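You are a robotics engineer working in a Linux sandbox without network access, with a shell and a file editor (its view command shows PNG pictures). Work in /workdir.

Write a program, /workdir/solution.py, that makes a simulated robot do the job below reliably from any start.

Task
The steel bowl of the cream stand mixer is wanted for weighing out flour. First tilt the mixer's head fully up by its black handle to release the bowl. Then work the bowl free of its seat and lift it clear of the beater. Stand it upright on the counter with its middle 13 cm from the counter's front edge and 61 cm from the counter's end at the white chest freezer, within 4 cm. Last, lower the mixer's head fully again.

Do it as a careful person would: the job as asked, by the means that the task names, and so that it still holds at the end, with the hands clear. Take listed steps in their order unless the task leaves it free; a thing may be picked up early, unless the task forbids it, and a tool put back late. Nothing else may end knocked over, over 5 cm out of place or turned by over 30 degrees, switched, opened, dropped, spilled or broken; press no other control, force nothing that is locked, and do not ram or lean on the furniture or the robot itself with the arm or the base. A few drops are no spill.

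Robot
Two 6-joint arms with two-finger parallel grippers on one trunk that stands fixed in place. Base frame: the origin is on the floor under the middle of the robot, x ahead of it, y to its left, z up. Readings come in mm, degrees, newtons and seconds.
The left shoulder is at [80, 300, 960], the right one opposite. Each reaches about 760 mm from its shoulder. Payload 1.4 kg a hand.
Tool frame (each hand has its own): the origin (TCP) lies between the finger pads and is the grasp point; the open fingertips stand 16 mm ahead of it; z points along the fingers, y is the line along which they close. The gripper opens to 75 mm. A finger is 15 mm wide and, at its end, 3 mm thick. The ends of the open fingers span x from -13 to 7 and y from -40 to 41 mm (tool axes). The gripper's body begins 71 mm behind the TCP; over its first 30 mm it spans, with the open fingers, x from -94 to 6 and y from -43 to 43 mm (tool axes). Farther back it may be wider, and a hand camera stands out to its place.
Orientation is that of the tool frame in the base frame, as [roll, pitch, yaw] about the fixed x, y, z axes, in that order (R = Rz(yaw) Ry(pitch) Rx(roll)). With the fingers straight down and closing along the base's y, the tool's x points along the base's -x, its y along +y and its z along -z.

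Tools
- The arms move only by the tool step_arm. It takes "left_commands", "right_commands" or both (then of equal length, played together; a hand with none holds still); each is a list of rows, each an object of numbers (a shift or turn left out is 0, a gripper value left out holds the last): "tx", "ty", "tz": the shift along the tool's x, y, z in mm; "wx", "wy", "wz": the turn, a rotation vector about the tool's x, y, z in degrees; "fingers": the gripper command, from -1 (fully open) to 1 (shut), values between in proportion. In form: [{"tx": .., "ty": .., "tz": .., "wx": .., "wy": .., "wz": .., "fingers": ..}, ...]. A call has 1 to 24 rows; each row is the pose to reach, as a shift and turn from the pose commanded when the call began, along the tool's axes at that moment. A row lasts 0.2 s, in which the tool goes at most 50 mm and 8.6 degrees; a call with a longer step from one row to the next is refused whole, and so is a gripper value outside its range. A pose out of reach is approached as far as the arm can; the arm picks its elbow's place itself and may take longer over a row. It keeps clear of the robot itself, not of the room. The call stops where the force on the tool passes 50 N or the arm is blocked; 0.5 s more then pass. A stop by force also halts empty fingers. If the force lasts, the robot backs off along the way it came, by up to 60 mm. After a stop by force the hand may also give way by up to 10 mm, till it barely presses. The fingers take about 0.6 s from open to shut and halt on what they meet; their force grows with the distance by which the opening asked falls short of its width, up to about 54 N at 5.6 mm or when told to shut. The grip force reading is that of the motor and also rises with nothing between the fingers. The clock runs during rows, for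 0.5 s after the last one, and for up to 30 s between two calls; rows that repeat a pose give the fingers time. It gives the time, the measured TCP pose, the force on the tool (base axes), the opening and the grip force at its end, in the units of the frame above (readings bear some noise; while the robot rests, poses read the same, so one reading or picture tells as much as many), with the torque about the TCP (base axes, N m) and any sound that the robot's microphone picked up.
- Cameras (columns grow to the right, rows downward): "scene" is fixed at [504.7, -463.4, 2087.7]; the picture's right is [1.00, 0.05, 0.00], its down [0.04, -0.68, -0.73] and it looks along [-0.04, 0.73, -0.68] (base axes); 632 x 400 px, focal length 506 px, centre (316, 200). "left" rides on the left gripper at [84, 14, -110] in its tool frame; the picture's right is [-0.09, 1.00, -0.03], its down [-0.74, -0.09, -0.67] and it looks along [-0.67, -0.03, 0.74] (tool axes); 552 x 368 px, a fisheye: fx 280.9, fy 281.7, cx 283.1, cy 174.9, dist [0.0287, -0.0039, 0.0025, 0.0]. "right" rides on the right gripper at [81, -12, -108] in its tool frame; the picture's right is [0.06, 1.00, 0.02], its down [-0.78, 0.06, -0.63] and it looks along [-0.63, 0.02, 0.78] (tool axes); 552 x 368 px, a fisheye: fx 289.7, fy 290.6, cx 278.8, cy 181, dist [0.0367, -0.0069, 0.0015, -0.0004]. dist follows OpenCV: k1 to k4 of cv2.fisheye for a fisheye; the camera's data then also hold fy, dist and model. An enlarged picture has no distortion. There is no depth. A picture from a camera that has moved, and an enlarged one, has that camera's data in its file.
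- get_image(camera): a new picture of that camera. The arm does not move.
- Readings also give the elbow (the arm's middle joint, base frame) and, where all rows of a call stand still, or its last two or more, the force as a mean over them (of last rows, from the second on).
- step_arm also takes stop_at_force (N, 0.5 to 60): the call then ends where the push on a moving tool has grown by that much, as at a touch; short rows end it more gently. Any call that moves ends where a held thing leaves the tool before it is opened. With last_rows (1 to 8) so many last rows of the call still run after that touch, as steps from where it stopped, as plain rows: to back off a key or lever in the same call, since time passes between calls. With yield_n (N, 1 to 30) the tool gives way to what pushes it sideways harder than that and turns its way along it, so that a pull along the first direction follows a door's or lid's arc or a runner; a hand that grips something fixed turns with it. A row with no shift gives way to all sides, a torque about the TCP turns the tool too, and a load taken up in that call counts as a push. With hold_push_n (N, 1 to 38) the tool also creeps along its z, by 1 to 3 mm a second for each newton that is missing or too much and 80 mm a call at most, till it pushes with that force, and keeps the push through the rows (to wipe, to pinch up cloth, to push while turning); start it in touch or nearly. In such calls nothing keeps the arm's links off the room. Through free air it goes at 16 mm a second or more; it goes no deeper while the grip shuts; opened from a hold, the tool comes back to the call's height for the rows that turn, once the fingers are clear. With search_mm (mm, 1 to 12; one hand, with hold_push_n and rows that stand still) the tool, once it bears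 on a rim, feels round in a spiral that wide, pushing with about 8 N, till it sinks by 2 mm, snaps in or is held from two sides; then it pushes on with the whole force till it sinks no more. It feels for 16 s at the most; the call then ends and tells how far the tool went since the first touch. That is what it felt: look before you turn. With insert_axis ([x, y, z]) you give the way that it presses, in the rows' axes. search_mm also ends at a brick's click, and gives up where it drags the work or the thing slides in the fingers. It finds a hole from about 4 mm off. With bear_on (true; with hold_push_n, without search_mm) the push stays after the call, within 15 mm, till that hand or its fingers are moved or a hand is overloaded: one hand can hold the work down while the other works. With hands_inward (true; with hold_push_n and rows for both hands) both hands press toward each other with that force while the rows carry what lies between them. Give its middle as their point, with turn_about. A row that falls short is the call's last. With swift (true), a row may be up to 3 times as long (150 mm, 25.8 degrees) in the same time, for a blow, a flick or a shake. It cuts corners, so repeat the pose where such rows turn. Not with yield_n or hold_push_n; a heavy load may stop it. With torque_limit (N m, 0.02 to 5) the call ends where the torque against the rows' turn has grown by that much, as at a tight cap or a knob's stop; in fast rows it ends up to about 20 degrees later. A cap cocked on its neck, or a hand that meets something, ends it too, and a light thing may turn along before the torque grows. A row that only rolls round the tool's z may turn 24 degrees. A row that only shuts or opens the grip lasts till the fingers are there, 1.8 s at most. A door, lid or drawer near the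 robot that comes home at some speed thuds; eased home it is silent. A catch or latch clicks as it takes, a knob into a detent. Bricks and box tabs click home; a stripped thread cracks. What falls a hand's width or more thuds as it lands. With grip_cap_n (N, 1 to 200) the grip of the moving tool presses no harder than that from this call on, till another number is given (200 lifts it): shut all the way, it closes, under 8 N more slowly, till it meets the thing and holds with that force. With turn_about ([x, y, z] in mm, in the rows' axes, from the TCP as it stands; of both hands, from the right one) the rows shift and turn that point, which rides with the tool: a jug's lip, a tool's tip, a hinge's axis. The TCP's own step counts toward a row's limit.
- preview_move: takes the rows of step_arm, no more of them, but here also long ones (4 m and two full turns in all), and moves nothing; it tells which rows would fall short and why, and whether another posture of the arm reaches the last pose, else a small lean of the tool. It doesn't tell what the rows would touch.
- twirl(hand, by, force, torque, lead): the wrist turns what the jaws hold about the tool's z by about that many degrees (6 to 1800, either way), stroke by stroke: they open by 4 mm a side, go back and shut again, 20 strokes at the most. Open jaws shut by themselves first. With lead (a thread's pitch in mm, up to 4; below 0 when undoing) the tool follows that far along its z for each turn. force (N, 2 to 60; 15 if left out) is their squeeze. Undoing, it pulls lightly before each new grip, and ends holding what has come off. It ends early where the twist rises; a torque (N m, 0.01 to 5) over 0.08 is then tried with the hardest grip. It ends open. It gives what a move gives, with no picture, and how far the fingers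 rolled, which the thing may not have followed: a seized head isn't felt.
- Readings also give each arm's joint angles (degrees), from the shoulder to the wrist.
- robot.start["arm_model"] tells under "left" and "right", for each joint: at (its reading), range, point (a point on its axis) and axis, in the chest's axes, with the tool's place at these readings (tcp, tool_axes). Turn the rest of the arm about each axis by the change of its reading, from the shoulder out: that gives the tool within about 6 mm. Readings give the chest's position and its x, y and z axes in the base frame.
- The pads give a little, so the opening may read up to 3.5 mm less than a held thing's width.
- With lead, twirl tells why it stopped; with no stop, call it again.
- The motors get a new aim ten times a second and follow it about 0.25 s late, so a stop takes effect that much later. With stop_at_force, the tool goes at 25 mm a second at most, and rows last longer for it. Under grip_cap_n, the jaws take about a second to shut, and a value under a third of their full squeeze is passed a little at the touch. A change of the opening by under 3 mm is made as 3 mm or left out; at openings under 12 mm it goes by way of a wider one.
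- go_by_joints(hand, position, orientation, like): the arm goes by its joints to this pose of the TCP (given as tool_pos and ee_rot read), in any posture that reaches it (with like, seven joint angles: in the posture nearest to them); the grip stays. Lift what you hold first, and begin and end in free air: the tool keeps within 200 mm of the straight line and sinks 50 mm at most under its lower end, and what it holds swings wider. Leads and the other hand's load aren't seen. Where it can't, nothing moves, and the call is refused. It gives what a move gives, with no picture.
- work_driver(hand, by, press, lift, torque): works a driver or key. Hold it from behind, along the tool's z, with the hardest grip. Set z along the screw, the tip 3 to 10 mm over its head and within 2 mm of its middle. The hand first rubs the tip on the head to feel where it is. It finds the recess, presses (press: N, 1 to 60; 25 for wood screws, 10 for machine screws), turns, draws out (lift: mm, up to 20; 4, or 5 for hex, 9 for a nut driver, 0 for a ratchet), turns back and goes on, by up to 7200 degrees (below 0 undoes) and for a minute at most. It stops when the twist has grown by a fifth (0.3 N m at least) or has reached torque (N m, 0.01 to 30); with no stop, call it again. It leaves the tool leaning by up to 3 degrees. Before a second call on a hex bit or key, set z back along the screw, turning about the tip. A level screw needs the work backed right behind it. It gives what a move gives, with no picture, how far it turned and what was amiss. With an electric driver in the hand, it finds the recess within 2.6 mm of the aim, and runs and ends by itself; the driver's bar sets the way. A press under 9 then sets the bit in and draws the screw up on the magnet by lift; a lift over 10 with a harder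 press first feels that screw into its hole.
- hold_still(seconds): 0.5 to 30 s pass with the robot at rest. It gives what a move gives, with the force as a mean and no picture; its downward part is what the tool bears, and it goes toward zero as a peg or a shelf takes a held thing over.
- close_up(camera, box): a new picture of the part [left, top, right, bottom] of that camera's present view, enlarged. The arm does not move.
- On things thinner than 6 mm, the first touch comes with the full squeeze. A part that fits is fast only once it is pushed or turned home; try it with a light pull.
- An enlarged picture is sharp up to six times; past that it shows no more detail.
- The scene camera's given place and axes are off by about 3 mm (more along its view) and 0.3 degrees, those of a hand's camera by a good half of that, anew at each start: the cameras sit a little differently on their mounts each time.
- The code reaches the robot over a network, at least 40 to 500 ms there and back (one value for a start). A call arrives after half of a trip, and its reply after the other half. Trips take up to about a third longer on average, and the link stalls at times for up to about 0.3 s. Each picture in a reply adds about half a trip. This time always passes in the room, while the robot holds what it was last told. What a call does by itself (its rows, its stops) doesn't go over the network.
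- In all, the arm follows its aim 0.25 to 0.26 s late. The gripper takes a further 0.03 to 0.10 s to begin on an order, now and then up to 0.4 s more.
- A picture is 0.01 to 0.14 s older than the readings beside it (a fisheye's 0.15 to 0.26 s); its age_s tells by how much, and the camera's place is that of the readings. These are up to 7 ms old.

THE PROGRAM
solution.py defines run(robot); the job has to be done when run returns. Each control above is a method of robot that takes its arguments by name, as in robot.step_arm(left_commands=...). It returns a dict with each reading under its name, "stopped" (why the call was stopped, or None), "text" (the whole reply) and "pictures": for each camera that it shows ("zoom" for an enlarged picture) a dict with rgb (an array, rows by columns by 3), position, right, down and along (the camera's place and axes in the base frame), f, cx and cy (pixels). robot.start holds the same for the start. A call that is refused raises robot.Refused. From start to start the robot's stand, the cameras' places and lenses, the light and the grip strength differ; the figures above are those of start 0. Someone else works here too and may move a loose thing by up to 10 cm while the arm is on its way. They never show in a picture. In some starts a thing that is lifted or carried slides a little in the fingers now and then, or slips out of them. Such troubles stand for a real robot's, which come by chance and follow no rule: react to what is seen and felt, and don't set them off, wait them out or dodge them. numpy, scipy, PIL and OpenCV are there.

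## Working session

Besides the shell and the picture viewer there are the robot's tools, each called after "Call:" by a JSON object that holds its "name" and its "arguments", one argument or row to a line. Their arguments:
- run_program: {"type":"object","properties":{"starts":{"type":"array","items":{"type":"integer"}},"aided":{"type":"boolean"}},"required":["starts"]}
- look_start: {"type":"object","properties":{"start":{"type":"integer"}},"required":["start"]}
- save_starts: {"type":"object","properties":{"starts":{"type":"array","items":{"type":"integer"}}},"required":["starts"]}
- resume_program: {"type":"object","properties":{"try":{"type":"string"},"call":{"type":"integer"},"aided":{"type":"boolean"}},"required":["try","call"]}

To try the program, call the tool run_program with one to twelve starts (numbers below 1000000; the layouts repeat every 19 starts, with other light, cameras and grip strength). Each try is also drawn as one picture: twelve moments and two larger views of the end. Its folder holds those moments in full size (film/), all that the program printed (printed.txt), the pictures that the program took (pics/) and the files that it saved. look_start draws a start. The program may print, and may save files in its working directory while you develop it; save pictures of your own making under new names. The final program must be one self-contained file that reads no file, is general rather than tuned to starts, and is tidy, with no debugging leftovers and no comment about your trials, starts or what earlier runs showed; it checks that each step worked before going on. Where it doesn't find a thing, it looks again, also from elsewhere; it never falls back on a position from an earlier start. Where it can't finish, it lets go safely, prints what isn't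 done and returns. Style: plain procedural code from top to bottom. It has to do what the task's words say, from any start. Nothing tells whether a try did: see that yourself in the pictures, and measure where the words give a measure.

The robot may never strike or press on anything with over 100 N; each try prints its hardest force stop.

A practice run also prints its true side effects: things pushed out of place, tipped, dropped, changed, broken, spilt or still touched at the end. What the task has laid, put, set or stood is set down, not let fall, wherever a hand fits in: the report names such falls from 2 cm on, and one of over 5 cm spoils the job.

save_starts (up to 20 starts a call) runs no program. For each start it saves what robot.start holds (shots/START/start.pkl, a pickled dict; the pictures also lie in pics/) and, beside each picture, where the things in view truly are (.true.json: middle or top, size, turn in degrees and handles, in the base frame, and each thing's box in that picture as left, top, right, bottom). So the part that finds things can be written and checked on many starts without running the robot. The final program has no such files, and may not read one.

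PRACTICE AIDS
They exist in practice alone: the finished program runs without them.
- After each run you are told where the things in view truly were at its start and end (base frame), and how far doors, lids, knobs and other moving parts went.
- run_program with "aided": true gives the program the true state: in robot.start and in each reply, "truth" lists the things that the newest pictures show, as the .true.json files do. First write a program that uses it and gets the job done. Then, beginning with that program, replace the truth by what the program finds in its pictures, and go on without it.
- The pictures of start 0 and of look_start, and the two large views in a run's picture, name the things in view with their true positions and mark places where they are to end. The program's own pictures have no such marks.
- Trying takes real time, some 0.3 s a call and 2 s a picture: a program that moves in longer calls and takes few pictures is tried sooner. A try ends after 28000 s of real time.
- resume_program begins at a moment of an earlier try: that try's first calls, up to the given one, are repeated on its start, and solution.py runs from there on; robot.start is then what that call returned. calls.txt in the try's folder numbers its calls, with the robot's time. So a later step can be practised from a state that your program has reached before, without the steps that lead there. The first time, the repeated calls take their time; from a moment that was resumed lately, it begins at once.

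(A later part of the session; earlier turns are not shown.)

```bash
cd /workdir && cat parts/d_counter.py parts/f_head.py parts/h_run.py parts/x_log.py parts/x_views.py
```

```text
# ---------------------------------------------------------------- the counter's edges

def without_mixer(picture, scene):
    """The picture with the mixer and the bowl masked out."""
    free, poses = picture["free"].copy(), part_poses(scene)
    for body in SOLIDS:
        corners = body.corners + 14 * unit(body.corners - body.corners.mean(0))
        pixels = np.clip(project(picture, apply(poses[body.part], corners)), -1e4, 1e4)
        cv2.fillConvexPoly(free, cv2.convexHull(pixels.astype(np.int32)), 0)
    return dict(picture, free=free)


def colours_at(picture, points):
    """Brightness and hue of the picture at the points, and whether it shows them."""
    pixels = project(picture, points)
    light = np.log(sample(picture["smooth"], pixels) + 3)
    hue = np.stack([light[..., 0] - light[..., 1], (light[..., 1] - light[..., 2]) / 2], -1)
    return light[..., 1], hue, sample(picture["free"], pixels) > 0.99


def counter_map(picture, mixer, frame, xs, ys):
    """Over a grid in the frame's plane: how much it is like the top round the mixer, and how white."""
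    light, hue, shown = colours_at(picture, apply(mixer, np.vstack([ring(r, 0) for r in (190, 215, 240)])))
    shown &= hue.sum(1) >= np.percentile(hue.sum(1), 50)
    if shown.sum() < 5:
        return np.zeros((3, len(ys), len(xs)))
    top_light, top_hue = np.median(light[shown]), np.median(hue[shown], axis=0)
    light, hue, shown = colours_at(picture, apply(frame, np.stack([*np.meshgrid(xs, ys), np.zeros((len(ys), len(xs)))], -1)))
    wood = np.clip(2 - length(hue - top_hue) / 0.075, 0, 1) * (light > top_light - 1.2)
    white = (hue.sum(-1) < top_hue.sum() - 0.25) & (light > top_light - 0.1)
    return np.array([wood, 1 - wood, white]) * shown


def find_edge(picture, mixer, headings, nearest, xs, white_beyond):
    """The straight border of the top on the -y side of the mixer's frame, turned by one of the headings.

    Gives the length seen, and a frame on the edge whose y points onto the top.
    """
    ys, best = np.arange(-nearest, -800, -2.0), (0, None)
    for heading in headings:
        frame = mixer @ turn(z=heading)
        wood, other, white = counter_map(picture, mixer, frame, xs, ys)
        border = sum(np.roll(wood, k, 0) * np.roll(other, -k, 0) for k in (1, 2, 4, 8)) / 4
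        if white_beyond:
            border *= np.max([np.roll(white, -k, 0) for k in (10, 20, 30, 40)], 0)
        seen = border[8:-40].sum(1) * (xs[1] - xs[0])
        if seen.max() > best[0]:
            best = (seen.max(), frame @ shift(0, ys[8 + seen.argmax()], 0))
    seen, edge = best
    if edge is not None:
        eye = apply(inverse(edge), picture["position"])
        edge = edge @ shift(0, TOP_THICKNESS * max(-eye[1], 0) / eye[2], 0)
    return seen, edge



def note_edges(job, picture, scene):
    """Keep the counter's front edge and its end, if this picture shows more of them than any before."""
    picture, to_room = without_mixer(picture, scene), job.mixer @ inverse(scene.mixer)
    seen, front = find_edge(picture, scene.mixer, np.arange(-12, 12.1, 0.4), 170, np.arange(-400, 700, 8.0), False)
    note('front', seen, None if front is None else offset_between(np.eye(4), inverse(scene.mixer) @ front)[[1, 5]])
    if seen > job.front.seen:
        job.front = SimpleNamespace(seen=seen, frame=to_room @ front)
    if job.front.frame is not None:
        heading = turn_of(inverse(job.mixer) @ job.front.frame)[2] - 90
        seen, end = find_edge(picture, scene.mixer, [heading], 125, np.arange(-200, 300, 4.0), True)
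        note('end', seen, None if end is None else (inverse(scene.mixer) @ end)[0, 3])
        if seen > 0 and apply(inverse(end), picture["position"])[1] < -200:
            seen = min(seen, 50)  # From beyond the end, the cabinet's side can be taken for the top.
        if seen > job.end.seen:
            job.end = SimpleNamespace(seen=seen, frame=to_room @ end)


def camera_pose(place, along, right):
    along = unit(along)
    down = unit(np.cross(along, right))
    pose = shift(place)
    pose[:3, :3] = np.stack([np.cross(down, along), down, along], 1)
    return pose


def outlooks(job, points):
    """A few hands and poses from which a hand camera sees the mixer and the points sharply, the best first."""
    body = apply(job.mixer, list(itertools.product((-110, 110), (-160, 0, 160), (20, 200))))
    eyes = apply(job.mixer, list(itertools.product(range(-400, 401, 80), (-480, -400, -320, -240), (260, 350, 440))))
    middle = (2 * points.mean(0) + body.mean(0)) / 3
    views = np.array([camera_pose(eye, middle - eye, UP) @ turn(z=roll) @ turn(x=-15)
                      for eye in eyes for roll in range(0, 360, 30)])
    found = []
    for hand in SIDE:
        picture = take_picture(job, hand)
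        inside = cv2.distanceTransform(picture["free"].astype(np.uint8), cv2.DIST_L2, 3).clip(0, 25) / 25
        camera = camera_pose(picture["position"], picture["along"], picture["right"])
        poses = views @ inverse(camera) @ read_pose(job, hand)
        joints, margin = joints_for(hand, poses)
        usable = (margin > 10) & (clearance(job, hand, joints, 75, job.tilt, job.bowl) > 45)
        for view, pose in zip(views[usable], poses[usable]):
            rays = points - view[:3, 3]
            sharpness = np.minimum(-picture["f"] * rays[:, 2] / length(rays) ** 2, 0.5)
            shown, mixer_shown = (sample(inside, project(picture, apply(camera @ inverse(view), these)))
                                  for these in (points, body))
            own_side = np.clip(1 + SIDE[hand] * pose[1, 3] / 300, 0, 1)
            found.append(((shown * sharpness).mean() * mixer_shown.mean() * own_side, hand, pose))
    best = []
    for _, hand, pose in sorted(found, key=lambda outlook: -outlook[0]):
        if len(best) < 4 and all(length(pose[:3, 3] - other[:3, 3]) > 100 for _, other in best):
            best.append((hand, pose))
    return best


def find_goal(job):
    """Measure the bowl's new place off the counter's edges, by a hand camera where need be."""
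    note_edges(job, job.overview, scene_around(job.mixer, job.tilt, job.bowl))
    if job.front.seen < 250 or job.end.seen < 100:
        around = apply(job.mixer, [(x, y, 0) for x in range(-450, 101, 50) for y in range(-400, 1, 50)])
        for hand, pose in outlooks(job, around):
            reach_for(job, hand, pose, 75)
            picture, fit = look_by_hand(job, hand)
            if fit.share["foot"] > 0.4:
                note_edges(job, picture, fit)
            if job.front.seen >= 250 and job.end.seen >= 100:
                break
    if job.front.seen < 150 or job.end.seen < 40:
        raise RuntimeError("the counter's front edge and its end at the freezer were not both found")
    corner = apply(inverse(job.front.frame), job.end.frame[:3, 3])[0]
    job.goal = job.front.frame @ shift(corner + FROM_END, FROM_FRONT, 0)
    note('goal', job.goal[:3, 3], (inverse(job.mixer) @ job.goal)[:3, 3])


# ---------------------------------------------------------------- tilting the head

def bar_grip(job, plan, tilt, opened=False):
    """The tool with its pads above and below the handle's bar, which can turn between them."""
    pitch = np.interp(tilt, (0, FULL_TILT), plan.pitches)
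    pose = job.mixer @ turn(x=-pitch) @ turn(z=plan.slant) @ turn(x=-90) @ turn(z=plan.roll)
    pose[:3, 3] = apply(head_pose(job.mixer, tilt), BAR - (0, 7 * opened * tilt / FULL_TILT, 0))
    return pose


def plan_handle_grip(job):
    """The hand and the grip that follow the handle's whole arc with the most to spare."""
    plans, tilts = [], (0, FULL_TILT / 2, FULL_TILT)
    for hand, roll, slant, low, high in itertools.product(SIDE, (0, 180), range(-50, 51, 10), (0, 15), range(-30, 11, 4)):
        plan = SimpleNamespace(hand=hand, roll=roll, slant=slant, pitches=(low, high))
        grips = np.array([bar_grip(job, plan, tilt) for tilt in tilts])
        joints, margin = joints_for(hand, np.stack([grips, grips @ shift(0, 0, -STAND_OFF)], 1))
        if margin.min() > 0:
            gap = min(clearance(job, hand, rows, 12, tilt, job.bowl, False).min() for rows, tilt in zip(joints, tilts))
            plan.worth = 6 * np.sqrt(min(margin.min(), 30)) + min(gap, 10) + 0.3 * high - 0.003 * slant ** 2
            plan.worth -= 10 * failures_near(job, bar_grip(job, plan, job.tilt))
            plans.append(plan)
    if not plans:
        raise RuntimeError("the handle is out of reach")
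    return max(plans, key=lambda plan: plan.worth)


def take_handle(job, plan):
    """Close in on the handle under the hand camera's eye and grip it. False if that failed."""
    hand = plan.hand
    reach_for(job, hand, bar_grip(job, plan, job.tilt, True) @ shift(0, 0, -STAND_OFF), 36)
    if not mixer_in_place(job):
        return False
    for distance in (30, 0):
        fit = look_by_hand(job, hand)[1]
        if fit.share["handle"] < 0.5:
            return False
        job.error[hand], job.tilt = fit.change[:6], fit.tilt
        target = bar_grip(job, plan, job.tilt, True) @ shift(0, 0, -distance)
        if not (go_straight(job, hand, target, 7) and settle(job, hand, target, within=2 if distance else 4)):
            return False
    grip = aim_for(job, hand, bar_grip(job, plan, job.tilt))
    command(job, hand, [grip] * 4, 0)
    note('shut', opening_now(job, hand))
    return 6 < opening_now(job, hand) < 16


def tilt_at(job, point):
    """The head's tilt when its handle is at the point."""
    _, y, z = np.array([apply(inverse(job.mixer), point) - HINGE, BAR - HINGE]).T
    now, down = np.degrees(np.arctan2(z, -y))
    return now - down


def swing_head(job, plan, goal):
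    """Lead the handle along its arc, pushing only as hard as the head needs, till it is at its stop."""
    hand, way = plan.hand, np.sign(goal - FULL_TILT / 2)
    bar = apply(inverse(tool_pose(job, hand)) @ head_pose(job.mixer, job.tilt), BAR)
    per_degree = np.radians(length(BAR - HINGE))
    push = pressed = progress = 0.0
    click_due = way < 0
    for _ in range(60):
        axes = head_pose(job.mixer, job.tilt)[:3, :3]
        ahead = way * axes @ unit(np.cross(BAR - HINGE, (1, 0, 0)))
        softness = ahead @ bend_under(hand, joints_now(job, hand), bar, ahead)[1] / per_degree
        before, left = job.tilt, way * (goal - job.tilt)
        stride = max(min(left / 2, 2 * progress, 14 * softness, 6), min(3 * softness, 2))
        tilts = before + way * np.linspace(0, stride, int(stride) + 3)[1:]
        # A pull away from the hinge keeps a hard lift from rocking the mixer backward.
        force = push * ahead + 0.4 * max(way * push - 12, 0) * axes @ unit(BAR - HINGE)
        aims = [aim_for(job, hand, bar_grip(job, plan, tilt) @ shift(-bar), force, bar) for tilt in tilts]
        if not command(job, hand, aims + aims[-1:]) or opening_now(job, hand) < 5:
            break
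        job.tilt = tilt_at(job, apply(tool_pose(job, hand), bar))
        progress = way * (job.tilt - before)
        harder = 2.7 if progress < 0.3 * stride else (stride - progress) / softness
        push += harder
        pressed = max(pressed + harder, 0) if left < 2.5 else 0
        note('swing', job.tilt, push, pressed, softness, np.array(job.reading[hand + '_ft_force']) @ ahead)
        click_due = click_due and "click" not in job.reading["text"]
        at_stop = pressed > 18 if click_due else pressed > 6 or way * (job.tilt - goal) > 1.5
        if at_stop or push > 36:
            break
    job.tilt = float(np.clip(tilt_at(job, apply(tool_pose(job, hand), bar)), 0, FULL_TILT))
    rest = aim_for(job, hand, bar_grip(job, plan, job.tilt) @ shift(-bar))
    command(job, hand, line(job.aim[hand], rest, 6))


def leave_handle(job, plan):
    here = tool_pose(job, plan.hand)
    clear = shift(head_pose(job.mixer, job.tilt)[:3, :3] @ (0, -5, 0)) @ here
    command(job, plan.hand, [aim_for(job, plan.hand, clear)] * 3, 36)
    go_straight(job, plan.hand, clear @ shift(0, 0, -STAND_OFF))


def tilt_head(job, goal):
    for _ in range(5):
        if abs(job.tilt - goal) < 1.5:
            return
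        plan = plan_handle_grip(job)
        note('plan', plan.hand, plan.roll, plan.slant, plan.pitches)
        if take_handle(job, plan):
            swing_head(job, plan, goal)
        else:
            job.failed.append(bar_grip(job, plan, job.tilt))
        leave_handle(job, plan)
        mixer_in_place(job)
    if abs(job.tilt - goal) > 3:
        raise RuntimeError("the head stays at %.0f degrees" % job.tilt)


# ---------------------------------------------------------------- the job

def new_job(robot, reading):
    job = SimpleNamespace(robot=robot, reading=reading, mixer=None, tilt=0.0, bowl=None, goal=None, overview=None, failed=[],
                          front=SimpleNamespace(seen=0, frame=None), end=SimpleNamespace(seen=0, frame=None),
                          error={hand: np.zeros(6) for hand in SIDE}, droop={hand: np.zeros(6) for hand in SIDE})
    job.aim = {hand: read_pose(job, hand) for hand in SIDE}
    return job


def look_around(job):
    for hand in SIDE:
        here = read_pose(job, hand)
        go_straight(job, hand, shift(0, 0, max(REST_HEIGHT - 20 - here[2, 3], 0)) @ here, 25)
    find_mixer(job)
    find_goal(job)


def raise_head(job):
    tilt_head(job, FULL_TILT)


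def lower_head(job):
    tilt_head(job, 0.0)


def stand_back(job):
    for hand in SIDE:
        try:
            park(job, hand)
        except RuntimeError as trouble:
            print("The %s hand stays where it is: %s." % (hand, trouble))


def check_result(job):
    """With the hands clear, see that the bowl still stands at its place and the head is still down."""
    stand_back(job)
    move_bowl(job, within=32)
    mixer_in_place(job)
    if job.tilt > 3:
        lower_head(job)


STEPS = [(look_around, "find the mixer and the bowl's new place"),
         (raise_head, "tilt the head up"),
         (move_bowl, "stand the bowl on the counter"),
         (lower_head, "lower the head"),
         (check_result, "check the result")]


def run(robot):
    job = new_job(robot, robot.start)
    for number, (step, _) in enumerate(STEPS):
        try:
            step(job)
        except (RuntimeError, robot.Refused) as trouble:
            print("Stopped because %s. Not done: %s." % (trouble, "; ".join(name for _, name in STEPS[number:])))
            break
    else:
        print("Done: the head is down and the bowl stands %.0f mm from its measured place." % bowl_miss(job))
    stand_back(job)


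import pickle, traceback
LOG = []
TRUTH = {}
def fmt(v):
    if isinstance(v, (str, type(None))): return str(v)
    a = np.asarray(v, float)
    return ' '.join('%.*f' % (2 if abs(x) < 3 else 1 if abs(x) < 100 else 0, x) for x in a.ravel()).join('[]' if a.ndim else ['', ''])
def note(tag, *a, pic=None):
    t = ''
    if TRUTH:
        b = TRUTH.get('mixer bowl', {})
        t = ' || head %s bowl %s %s' % (TRUTH.get('stand mixer head', {}).get('now'), [int(x) for x in b.get('centre', [])], b.get('tilt'))
    line_ = '%d %s %s%s' % (len(LOG), tag, ' '.join(fmt(v) for v in a), t)
    open('notes.txt', 'a').write(line_ + '\n')
    if pic:
        picture, scene = pic
        im = (255 * (picture['rgb'][:, :, ::-1] / 255.) ** .7).astype(np.uint8).copy()
        im[picture['free'] == 0] = im[picture['free'] == 0] * 0.7 + np.array([60, 0, 0])
        m = outline(scene, picture['position']); px, n = in_picture(picture, scene, m)
        for p, nn, sh in zip(px, n, m.shade):
            if np.abs(p).max() < 3000:
                cv2.line(im, tuple((p * 16).astype(int).tolist()), tuple(((p + 3 * nn) * 16).astype(int).tolist()), (0, 255, 0) if sh else (0, 0, 255), 1, cv2.LINE_AA, 4)
        cv2.imwrite('n%03d_%s.jpg' % (len(LOG), tag), im)
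class Proxy:
    def __init__(self, robot):
        self.r = robot; self.start = robot.start; self.Refused = robot.Refused
    def __getattr__(self, name):
        def call(**k):
            r = getattr(self.r, name)(**k)
            TRUTH.update({t['name']: t for t in r.get('truth') or []})
            LOG.append((name, k, {a: v for a, v in r.items() if a != 'pictures'}, {a: (dict(v) if isinstance(v, dict) else v) for a, v in vars(JOBS[-1]).items() if a not in ('robot', 'reading', 'overview')} if JOBS else None))
            extra = [l[:200] for l in r['text'].split('\n') if any(w in l for w in ('thud', 'crack', 'out of reach', 'leant'))]
            if r.get('stopped') or extra: note('!!', str(r.get('stopped')), str(extra))
            return r
        return call
JOBS = []
_new_job = new_job
def new_job(*a):
    JOBS.append(_new_job(*a)); return JOBS[-1]
_run = run
def run(robot):
    try:
        _run(Proxy(robot))
    except Exception:
        print(traceback.format_exc()[-600:])
    finally:
        pickle.dump(LOG, open('log.pkl', 'wb'))


def run(robot):
    job = new_job(robot, robot.start)
    for hand in SIDE:
        here = read_pose(job, hand)
        go_straight(job, hand, shift(0, 0, max(REST_HEIGHT - 20 - here[2, 3], 0)) @ here, 25)
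    out = []
    for picture in mixer_views(job):
        out.append('%.1f' % match_quality(closer_fit(job, spot_mixer(picture, 0))))
    print(*out)
```

```bash
cd /workdir && cat parts/g_bowl.py; cat dev/ed.py; cat dev/rs.py; cat dev/vis.py
```

```text
# ---------------------------------------------------------------- moving the bowl

BOWL_WEIGHT, BOWL_MIDDLE = 6.0, np.array([0.0, 0.0, 85.0])
BOWL_SKIN = np.vstack([ring(np.interp(z, *np.transpose(BOWL_RINGS)[::-1]), z, 24) for z in range(0, 151, 5)])
HOVER, RIM_OPENING = 14.0, 40.0


def rim_grip(azimuth, pitch, way):
    """The tool in the bowl's frame, pinching its wall and slanting down along it."""
    depth = min(32, 71 * np.sin(np.radians(pitch)) - 6 * np.cos(np.radians(pitch)) - 5)
    return (turn(z=azimuth) @ shift(BOWL_RADIUS - 2, 0, BOWL_HEIGHT - depth) @ turn(z=90 * way)
            @ shift(14 - pitch / 5, 0, 0) @ turn(y=90 + pitch))


def off_rim(hold, part=1.0):
    return shift(0, 0, 30 * part) @ hold @ shift(0, 0, -STAND_OFF * part)


def lean_of(bowl):
    return np.degrees(np.arccos(np.clip(bowl[2, 2], -1, 1)))


def resting(job, bowl, room=0.0):
    """The bowl raised or lowered onto the counter, or onto the mixer's foot with this much room round it."""
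    skin = apply(inverse(job.mixer) @ bowl, BOWL_SKIN)
    over_foot = box_distance(skin[:, :2], -FOOT_SIZE, FOOT_SIZE) < room
    return shift(0, 0, (SEAT[2] * over_foot - skin[:, 2]).max()) @ bowl


def bowl_way(job, end):
    """Poses of the bowl just above its support: set upright, then toward the front, then along the counter."""
    start, stop, lean = inverse(job.goal) @ job.bowl, inverse(job.goal) @ end, lean_of(job.bowl)
    upright = nudged(start, np.r_[0, -start[1, 3] * min(lean / 44, 1), 0, lean * unit(np.cross(start[:3, 2], UP))])
    poses, first, last = line(upright, stop, 12, 4), upright[1, 3], stop[1, 3]
    for k, pose in enumerate(poses, 1):
        pose[1, 3] = np.interp(k / len(poses), (0, 0.4, 0.85, 1), (first, min(first, last - 8), last - 8, last))
    return [shift(0, 0, HOVER) @ resting(job, job.goal @ pose, 10) for pose in line(start, upright, 12, 4) + poses]


def grip_worth(job, hand, grips, opening):
    """How much reach and room is to spare over the last axis of tool poses; negative if there is none."""
    joints, margin = joints_for(hand, grips)
    gap = clearance(job, hand, joints.reshape(-1, 6), opening, job.tilt, None).reshape(margin.shape)
    return np.minimum(np.minimum(margin - 2, gap - 19), 16).min(-1)


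def plan_carry(job):
    """The hand, the grip on the rim and the bowl's way that have the steepest grip with reach to spare."""
    headings = np.arange(-180, 180, 10)
    ends = [job.goal @ turn(z=heading) @ shift(-9, 0, 0) for heading in headings]
    turns = np.abs([turn_of(end @ inverse(job.bowl))[2] for end in ends])
    ear_doubt = min(lean_of(job.bowl), 30)
    options = []
    for hand, way, pitch in itertools.product(SIDE, (1, -1), range(20, 51, 5)):
        holds = np.array([rim_grip(azimuth, pitch, way) for azimuth in headings])
        stations = np.stack([holds, off_rim(holds, 0.5), off_rim(holds), shift(0, 0, HOVER) @ holds], 1)
        at_start, at_end = (grip_worth(job, hand, bowl @ stations, RIM_OPENING) for bowl in (job.bowl, job.goal))
        merit = pitch - 15 * failures_near(job, job.bowl @ holds)
        for k, j in itertools.product(range(36), np.flatnonzero(turns < 150)):
            worth = min(at_start[k], at_end[(k + j + 18) % 36])
            if worth > 0 and abs(way * headings[k] - 28) > 60 + ear_doubt:
                options.append((merit[k] + 4 * np.sqrt(worth) - 0.05 * turns[j], hand, holds[k], j))
    ways = [np.array(bowl_way(job, end)) for end in ends]
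    ear_free = [all(room_distance(job, apply(pose, EAR_PATH[1:5]), job.tilt, None).min() > 15
                    for pose in way if lean_of(pose) < 15) for way in ways]
    for _, hand, hold, j in sorted(options, key=lambda option: -option[0]):
        if ear_free[j] and grip_worth(job, hand, ways[j][::2] @ hold, 5) > 0:
            note('carry', hand, [np.degrees(np.arcsin(-hold[2, 2])), np.degrees(np.arctan2(hold[1, 3], hold[0, 3])), np.sign(np.cross(hold[:3, 3], hold[:3, 2])[2]), headings[j], grip_worth(job, hand, ways[j] @ hold, 5)])
            return SimpleNamespace(hand=hand, hold=hold, way=list(ways[j]), end=ends[j])
    raise RuntimeError("no grip reaches both the bowl and its place")


def bowl_quality(fit):
    return fit.share["rim"] + 0.3 * (fit.share["belly"] + fit.share["floor"])


def bowl_picture(job, bowl, radius=170):
    return close_up(job, apply(bowl, BOWL_MIDDLE), radius)


def fit_bowl(job, picture, bowl, doubt):
    return track(picture, scene_around(job.mixer, job.tilt, bowl), doubt, BOWL_MARKS)


def ear_evidence(job, picture, bowl):
    """Above zero if a shiny rod shows where this bowl would have its ear, below if none does."""
    marks = outline(scene_around(job.mixer, job.tilt, bowl), picture["position"])
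    marks = chosen(marks, marks.name == "ear")
    pixels = project(picture, apply(bowl, marks.point[:, None] + np.arange(-12, 2.1, 0.7)[:, None] * marks.outward[:, None]))
    light = np.log(sample(picture["smooth"], pixels).mean(-1) + 25)
    ripple = np.abs(np.diff(light)).sum(1) - np.abs(light[:, 0] - light[:, -1])
    return np.sum((np.minimum(ripple / 0.7, 1) - 0.5) * (sample(picture["free"], pixels) > 0.99).all(1))


def find_ear(job):
    """Turn the bowl's frame to where its ear is. It takes clear evidence to turn it far."""
    picture = bowl_picture(job, job.bowl)
    heading = max(range(-180, 180, 3),
                  key=lambda by: ear_evidence(job, picture, job.bowl @ turn(z=by)) - min(abs(by) / 2, 22))
    note('ear', heading)
    job.bowl = job.bowl @ turn(z=heading)


def bowl_in_place(job, within):
    """Look from above for the bowl where it should be. False if it is not there."""
    picture = bowl_picture(job, job.bowl)
    fit = fit_bowl(job, picture, job.bowl, doubts(bowl=15, bowl_height=2, bowl_lean=1))
    note('bowl', bowl_quality(fit), fit.change[7:12], pic=(picture, fit))
    if bowl_quality(fit) < 0.8 or length(fit.change[7:10]) > within:
        return False
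    job.bowl = fit.bowl
    return True


def bowl_guesses(job, picture, count=14):
    """Try the bowl's outline, upright and tipped every way, all over the counter's front; keep the best."""
    maps, guesses = edge_distances(picture), []
    spots = np.array(list(itertools.product(range(-520, 301, 10), range(-140, 161, 10), [0])))
    places = apply(job.goal, spots)
    over_foot = box_distance(apply(inverse(job.mixer), places)[:, :2], -FOOT_SIZE, FOOT_SIZE) < 0
    grid = places - job.goal[:3, 3] + SEAT[2] * over_foot[:, None] * UP
    for lean, heading in [(0, 0), *itertools.product((22, 44, 72), range(0, 360, 15))]:
        scene = scene_around(job.mixer, job.tilt, resting(job, job.goal @ turn(z=heading) @ turn(y=lean)))
        marks = outline(scene, picture["position"], 16.0)
        marks = chosen(marks, np.isin(marks.name, BOWL_MARKS))
        pixels = project(picture, apply(scene.bowl, marks.point) + grid[:, None])
        cost = mismatch(picture, maps, pixels, in_picture(picture, scene, marks)[1], marks.shade, 8)
        guesses += [(cost[k], shift(grid[k]) @ scene.bowl) for k in np.argsort(cost)[:3]]
    return [bowl for _, bowl in sorted(guesses, key=lambda guess: guess[0])[:count]]


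def bowl_views(job):
    """Pictures to seek the bowl in: from above with the arms out of the way, then from the hands."""
    for choice in range(3):
        for hand in SIDE:
            park(job, hand, choice)
        yield close_up(job, apply(job.goal, (-110, 20, 90)), 380)
    for hand, pose in outlooks(job, apply(job.goal, list(itertools.product(range(-300, 201, 50), (-100, 0, 100), [70])))):
        reach_for(job, hand, pose, 75)
        picture, fit = look_by_hand(job, hand)
        camera = job.mixer @ inverse(fit.mixer) @ camera_pose(picture["position"], picture["along"], picture["right"])
        yield dict(picture, **dict(zip(("right", "down", "along", "position"), camera[:3].T)))


def find_bowl(job):
    """Seek the bowl, which may have fallen over."""
    for picture in bowl_views(job):
        fits = [fit_bowl(job, picture, guess, doubts(bowl=10, bowl_height=4, bowl_lean=4))
                for guess in bowl_guesses(job, picture)]
        matches = [fit.share["rim"] * fit.share["belly"] for fit in fits]
        note('sought', max(matches), (inverse(job.mixer) @ fits[np.argmax(matches)].bowl)[:3, 3], lean_of(fits[np.argmax(matches)].bowl), pic=(picture, fits[np.argmax(matches)]))
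        if max(matches) > 0.65:
            job.bowl = fits[np.argmax(matches)].bowl
            if bowl_in_place(job, 20):
                return
    raise RuntimeError("the bowl was not found on the counter")


def holds_bowl(job, plan):
    return 1 < opening_now(job, plan.hand) < 14


def take_bowl(job, plan):
    """Close in on the rim under the hand camera's eye and grip it. False if that failed."""
    hand = plan.hand
    reach_for(job, hand, job.bowl @ off_rim(plan.hold), RIM_OPENING)
    fit = look_by_hand(job, hand)[1]
    if fit.share["rim"] < 0.55 or length(fit.change[:3]) > 40 or length(fit.change[7:10]) > 18:
        return False
    job.error[hand] = fit.change[:6]
    job.bowl = job.mixer @ inverse(fit.mixer) @ fit.bowl
    grip = job.bowl @ plan.hold
    if not (settle(job, hand, job.bowl @ off_rim(plan.hold), within=4)
            and go_straight(job, hand, grip, 8) and settle(job, hand, grip)):
        return False
    command(job, hand, [job.aim[hand]] * 4, 0)
    note('shut', opening_now(job, hand))
    return holds_bowl(job, plan)


def bear_bowl(job, plan, bowls, loads=(1, 1)):
    """Move the held bowl through the poses, bearing these shares of its weight. False if that failed."""
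    hand, middle = plan.hand, apply(inverse(plan.hold), BOWL_MIDDLE)
    aims = [aim_for(job, hand, bowl @ plan.hold, load * BOWL_WEIGHT * UP, middle)
            for bowl, load in zip(bowls, np.linspace(*loads, len(bowls)))]
    went = command(job, hand, aims + aims[-1:]) and holds_bowl(job, plan)
    if went and loads == (1, 1):
        settle(job, hand, bowls[-1] @ plan.hold, BOWL_WEIGHT * UP, middle, 3)
    job.bowl = tool_pose(job, hand) @ inverse(plan.hold)
    note('bear', offset_between(bowls[-1], job.bowl), job.droop[plan.hand], opening_now(job, plan.hand), job.reading["stopped"])
    return went and not job.reading["stopped"] and holds_bowl(job, plan)


def watch_hold(job, plan):
    """See how the bowl hangs in the fingers: its height by the hand's camera, the rest from above."""
    above, near = bowl_picture(job, job.bowl), take_picture(job, plan.hand)
    fit = fit_bowl(job, above, job.bowl, doubts(bowl=8, bowl_height=5, bowl_lean=4))
    as_read = read_pose(job, plan.hand) @ inverse(tool_pose(job, plan.hand))
    close = fit_bowl(job, near, as_read @ fit.bowl, doubts(bowl=5, bowl_height=8))
    note('hold', bowl_quality(fit), fit.change[7:12], bowl_quality(close), close.change[7:10], pic=(near, close))
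    if bowl_quality(close) > 0.6:
        fit = fit_bowl(job, above, inverse(as_read) @ close.bowl, doubts(bowl=5, bowl_height=1, bowl_lean=2))
    note('held', bowl_quality(fit), (fit.bowl @ shift(18.5, 0, 75))[:3, 3])
    if bowl_quality(fit) > 0.7:
        job.bowl, plan.hold = fit.bowl, inverse(fit.bowl) @ tool_pose(job, plan.hand)


def set_down(job, plan, place):
    """Lower the bowl, then ease off until the hand sinks no more: its support bears it."""
    above = shift(0, 0, HOVER) @ place
    if not bear_bowl(job, plan, [above] * 2 + line(above, shift(0, 0, 3) @ place, 3), (1, 0.95)):
        return False
    job.droop[plan.hand] = plan.idle_droop
    for load in (0.9, 0, 0, 0):
        height = job.bowl[2, 3]
        if not bear_bowl(job, plan, [shift(0, 0, height - place[2, 3]) @ place] * 6, (load, 0)):
            return False
        if job.bowl[2, 3] > height - 4:
            break
    job.bowl = place
    return True


def carry_bowl(job, plan):
    """Work the bowl free, carry it low to the goal and stand it there. Put it back if it is held up."""
    start, plan.idle_droop = job.bowl, job.droop[plan.hand]
    going = (bear_bowl(job, plan, [start @ turn(z=twist) for twist in (0, 3, 3, -3, -3, 0)], (0.2, 0.9))
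             and bear_bowl(job, plan, line(start, plan.way[0], 4)))
    for leg in np.array_split(plan.way, 1 + len(plan.way) // 16):
        if going:
            watch_hold(job, plan)
            going = bear_bowl(job, plan, [leg[0], *leg])
    if going:
        watch_hold(job, plan)
        return set_down(job, plan, plan.end)
    if holds_bowl(job, plan):
        reached = np.argmin([length(offset_between(pose, job.bowl)) for pose in plan.way])
        bear_bowl(job, plan, plan.way[reached::-1])
        set_down(job, plan, start)
    job.droop[plan.hand] = plan.idle_droop
    return False


def leave_bowl(job, plan):
    here = tool_pose(job, plan.hand)
    if length(offset_between(here, job.bowl @ plan.hold)[:3]) < STAND_OFF - 10:
        command(job, plan.hand, [aim_for(job, plan.hand, here)] * 3, RIM_OPENING)
        go_straight(job, plan.hand, here @ inverse(plan.hold) @ off_rim(plan.hold))


def bowl_miss(job):
    """How far the bowl is from standing upright at the goal."""
    local = inverse(job.goal) @ job.bowl
    standing = lean_of(local) < 6 and abs(local[2, 3]) < 15
    return length(apply(local, (9, 0, 0))[:2]) if standing else np.inf


def move_bowl(job, within=16):
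    placed = True
    for _ in range(7):
        if not (placed and bowl_in_place(job, 45)):
            find_bowl(job)
        note('miss', bowl_miss(job))
        if bowl_miss(job) < within:
            return
        find_ear(job)
        plan = plan_carry(job)
        taken = take_bowl(job, plan)
        if not taken:
            job.failed.append(job.bowl @ plan.hold)
        placed = taken and carry_bowl(job, plan)
        leave_bowl(job, plan)
        within = min(within + 3, 32)
    raise RuntimeError("the bowl does not stand at its place")
def sub(p,a,b):
    p='/workdir/parts/'+p; s=open(p).read(); assert a in s,(p,a); open(p,'w').write(s.replace(a,b))
def between(p,a,b,new):
    p='/workdir/parts/'+p; s=open(p).read(); i=s.index(a); j=s.index(b,i) if b else len(s); open(p,'w').write(s[:i]+new+s[j:])
"""summary of aided runs: python dev/rs.py 010"""
import sys; sys.path.insert(0,'/workdir/dev')
from vis import *
import re
for d in sorted(glob.glob(f'/workdir/runs/{sys.argv[1]}_start*'),key=lambda d:int(d.split('start')[1])):
    L=pickle.load(open(d+'/log.pkl','rb')); N=[l.split(' || ')[0].strip().split(' ',2) for l in open(d+'/notes.txt')]
    g=lambda tag:[n[2] for n in N if n[1]==tag]
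    nums=lambda s:[float(x) for x in re.findall(r'-?[\d.]+|inf',s)]
    T={}; Ms=[]; Bs=[]
    for name,k,r,j in L:
        T.update({t['name']:t for t in r.get('truth') or []})
        if 'stand mixer' in T and 'mixer bowl' in T: Ms.append(T['stand mixer']); Bs.append(T['mixer bowl'])
    out=d.split('start')[1]
    if Ms:
        M=shift(Ms[0]['centre'])@turn(z=Ms[0]['yaw']); B=inverse(M)@shift(Bs[-1]['centre'])@turn(z=Bs[-1]['yaw'])
        out+=f" true miss {length(B[:2,3]-(300,-180)):.0f}/{length(apply(B,(-18.5,0,0))[:2]-(300,-180)):.0f} mixmove {max(length(np.subtract(m['centre'],Ms[0]['centre'])) for m in Ms):.0f} btilt {max(b['tilt'] for b in Bs)}"
    sw=np.array([nums(x) for x in g('swing')]).reshape(-1,5)
    out+=f" goal {[nums(x)[3:5] for x in g('goal')]} q {min([nums(x)[0] for x in g('above')+g('find')],default=0)} finds {len(g('find'))} plans {len(g('plan'))}/{len(g('carry'))} shut {' '.join(g('shut'))} push {sw[:,1].max(initial=0)} bq {min([nums(x)[0] for x in g('hold')+g('bowl')],default=0)} miss {' '.join(g('miss'))} {[x[:70] for x in g('!!')]}"
    print(out)
import sys,glob,pickle,importlib.util,os
sys.path.insert(0,'/workdir/dev')
import kin
src=''.join(open(p).read() for p in sorted(glob.glob('/workdir/parts/[a-w]_*.py')))
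open('/workdir/dev/S.py','w').write(src)
import S
from S import *
np.set_printoptions(precision=1,suppress=True,linewidth=170)
ALL=['head','hub','foot','column','handle','rim','belly','floor']
def draw(pic,scene,names=ALL,gamma=0.7):
    im=(255*(pic['rgb'][:,:,::-1]/255.)**gamma).astype(np.uint8).copy()
    im[pic['free']==0]=im[pic['free']==0]*0.7+np.array([60,0,0])
    m=outline(scene,pic['position']); m=chosen(m,np.isin(m.name,names)); px,n=in_picture(pic,scene,m)
    for p,nn,sh in zip(px,n,m.shade):
        if np.abs(p).max()<3000:
            cv2.line(im,tuple((p*16).astype(int).tolist()),tuple(((p+3*nn)*16).astype(int).tolist()),(0,255,0) if sh else (0,0,255),1,cv2.LINE_AA,4)
    return im
def sheet(ims,cols,path='/workdir/dev/t.png',scale=1):
    w=max(i.shape[1] for i in ims); h=max(i.shape[0] for i in ims)
    W=np.zeros((h*((len(ims)+cols-1)//cols),w*cols,3),np.uint8)
    for k,i in enumerate(ims): W[(k//cols)*h:(k//cols)*h+i.shape[0],(k%cols)*w:(k%cols)*w+i.shape[1]]=i
    if scale!=1: W=cv2.resize(W,None,fx=scale,fy=scale,interpolation=cv2.INTER_AREA)
    cv2.imwrite(path,W)
def startjob(s): return SimpleNamespace(reading=pickle.load(open(f'/workdir/shots/{s}/start.pkl','rb')))
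def cam_pose(c):
    T=np.eye(4); T[:3,:3]=Rotation.from_matrix(np.stack([c['right'],c['down'],c['along']],1)).as_matrix(); T[:3,3]=c['position']; return T
def handjob(s,hand,pic,opening):
    job=startjob(s); T=cam_pose(pic)@inverse(cam_pose(job.reading['pictures'][hand]))@read_pose(job,hand)
    job.reading[hand+'_tool_pos']=T[:3,3]; job.reading[hand+'_ee_rot']=Rotation.from_matrix(T[:3,:3]).as_euler('xyz',degrees=True)
    job.reading[hand+'_grip_width']=opening; job.reading[hand+'_joint angles']=np.insert(joints_for(hand,T)[0],2,0)
    return job
def replay(d):
    """yield (call index, camera, job, prepared picture) for each picture of a run"""
    L=pickle.load(open(d+'/log.pkl','rb')); files=sorted(p for p in glob.glob(d+'/pics/*.png') if not os.path.basename(p).startswith('000')); out=[]; reading=None; k=0; T={}
    for i,(name,a,r,j) in enumerate(L):
        T={**T,**{t['name']:t for t in r.get('truth') or []}}
        if name in('get_image','close_up'):
            job=SimpleNamespace(reading=reading,truth=T,**j); out.append((i+1,a['camera'],job,files[k])); k+=1
        else: reading=r
    return out
def getpic(d,n):
    for i,cam,job,f in replay(d):
        if i==n: return cam,job,prepare(job,kin.load(f),cam)
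```

```bash
cd /workdir && ls runs/020_start42/pics | head -50; cat dev/tile.py
```

```text
000_left.json
000_left.png
000_right.json
000_right.png
000_scene.json
000_scene.png
003_scene.json
003_scene.png
004_zoom.json
004_zoom.png
008_scene.json
008_scene.png
009_zoom.json
009_zoom.png
010_left.json
010_left.png
011_zoom.json
011_zoom.png
013_right.json
013_right.png
014_zoom.json
014_zoom.png
018_scene.json
018_scene.png
019_zoom.json
019_zoom.png
020_left.json
020_left.png
021_zoom.json
021_zoom.png
023_right.json
023_right.png
024_zoom.json
024_zoom.png
029_scene.json
029_scene.png
030_zoom.json
030_zoom.png
031_left.json
031_left.png
032_zoom.json
032_zoom.png
034_right.json
034_right.png
035_zoom.json
035_zoom.png
import sys
from PIL import Image
out=sys.argv[1]; cols=int(sys.argv[2]); ims=[Image.open(p).convert('RGB') for p in sys.argv[3:]]
w=max(i.width for i in ims); h=max(i.height for i in ims)
W=Image.new('RGB',(w*cols,h*((len(ims)+cols-1)//cols)))
for i,im in enumerate(ims): W.paste(im,((i%cols)*w,(i//cols)*h))
W.save(out)
```

```bash
cd /workdir && python dev/tile.py dev/t.png 3 runs/020_start42/pics/0{08_scene,10_left,13_right,18_scene,20_left,23_right}.png runs/020_start48/pics/0*_{left,right}.png && python -c "
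from PIL import Image
i=Image.open('dev/t.png'); i.resize((i.width*2//3,i.height*2//3)).save('dev/t.png')"
```

```text
(no output)
```

View /workdir/dev/t.png

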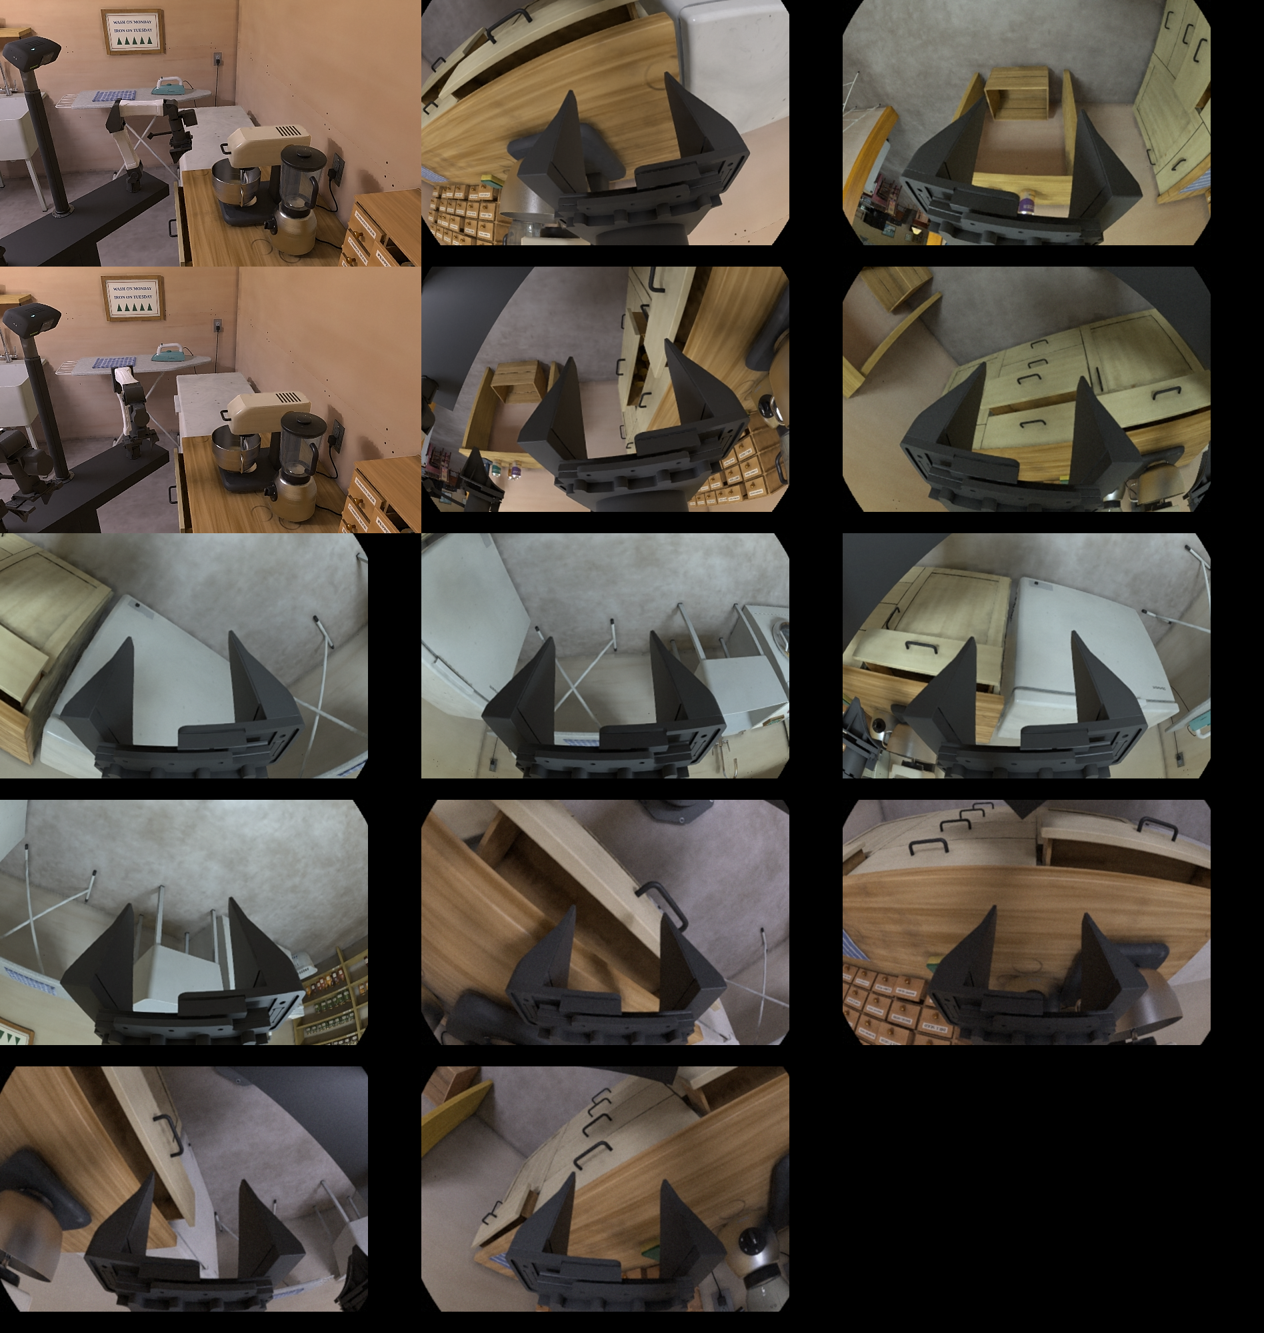

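```bash
cd /workdir && sed -n 1,200p dev/kin.py | grep -n "def " ; sed -n 1,30p dev/t37.py; grep -n "def layout" -A12 dev/kin.py
```

```text
3:def fk(model,q,chest=np.array([0,0,960.])):
20:def ik(hand,p,R):
38:def rx(a): return Rot.from_euler('x',a,degrees=True).as_matrix()
39:def ry(a): return Rot.from_euler('y',a,degrees=True).as_matrix()
40:def rz(a): return Rot.from_euler('z',a,degrees=True).as_matrix()
41:def layout(s):
48:def proj(c,P):
54:def pose(r,h): return np.array(r[h+'_tool_pos']),Rot.from_euler('xyz',r[h+'_ee_rot'],degrees=True).as_matrix()
55:def load(png):
from vis import *
cases=[(f'013_start{s}',None) for s in (20,37,40,22,23,24,27,29,30,33,35,36)]+[('012_start21',61),('018_start30',14),('018_start30',18),('017_start40',14),('017_start40',23)]
for d,n in cases:
    d='/workdir/runs/'+d; n=n or replay(d)[-2][0]
    cam,job,wide=getpic(d,n); b=job.truth['mixer bowl']
    fits=[fit_bowl(job,wide,g,doubts(bowl=10,bowl_height=4,bowl_lean=4)) for g in bowl_guesses(job,wide)]
    ok=[abs(lean_of(f.bowl)-b['tilt'])<5 and length(apply(f.bowl,(0,0,75))-b['centre'])<35 for f in fits]
    sh=lambda f:'%.0f:%.2f/%.2f/%.2f'%(lean_of(f.bowl),*f.share.values())
    print(d[-11:],n,'RIGHT',[sh(f) for f in sorted([f for f,o in zip(fits,ok) if o],key=bowl_quality)[-1:]],'WRONG',*[sh(f) for f in sorted([f for f,o in zip(fits,ok) if not o],key=bowl_quality)[::-1][:3]])
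41:def layout(s):
42-    if s%19==13: return np.array([414,730,884.]),-45.
43-    th={t['name']:t for t in json.load(open(f'/workdir/shots/{s%19}/pics/000_scene.true.json'))['things']}
44-    h=th['stand mixer head']; a=np.array(h['handles'][0]); b=np.array(h['pivot'])
45-    yaw=np.degrees(np.arctan2(*(b-a)[1::-1]))-90
46-    o=((a-rz(yaw)@[0,-166,288])+(b-rz(yaw)@[0,135,232]))/2
47-    return o,yaw
48-def proj(c,P):
49-    d=np.asarray(P,float)-c['position']; x=d@c['right']; y=d@c['down']; z=d@c['along']
50-    if c.get('model')=='fisheye':
51-        r=np.hypot(x,y)+1e-9; t=np.arctan2(r,z); k=c['dist']; td=t*(1+k[0]*t**2+k[1]*t**4+k[2]*t**6+k[3]*t**8)
52-        return np.stack([c['cx']+c['f']*td*x/r,c['cy']+c['fy']*td*y/r],-1)
53-    return np.stack([c['cx']+c['f']*x/z,c['cy']+c.get('fy',c['f'])*y/z],-1)
```

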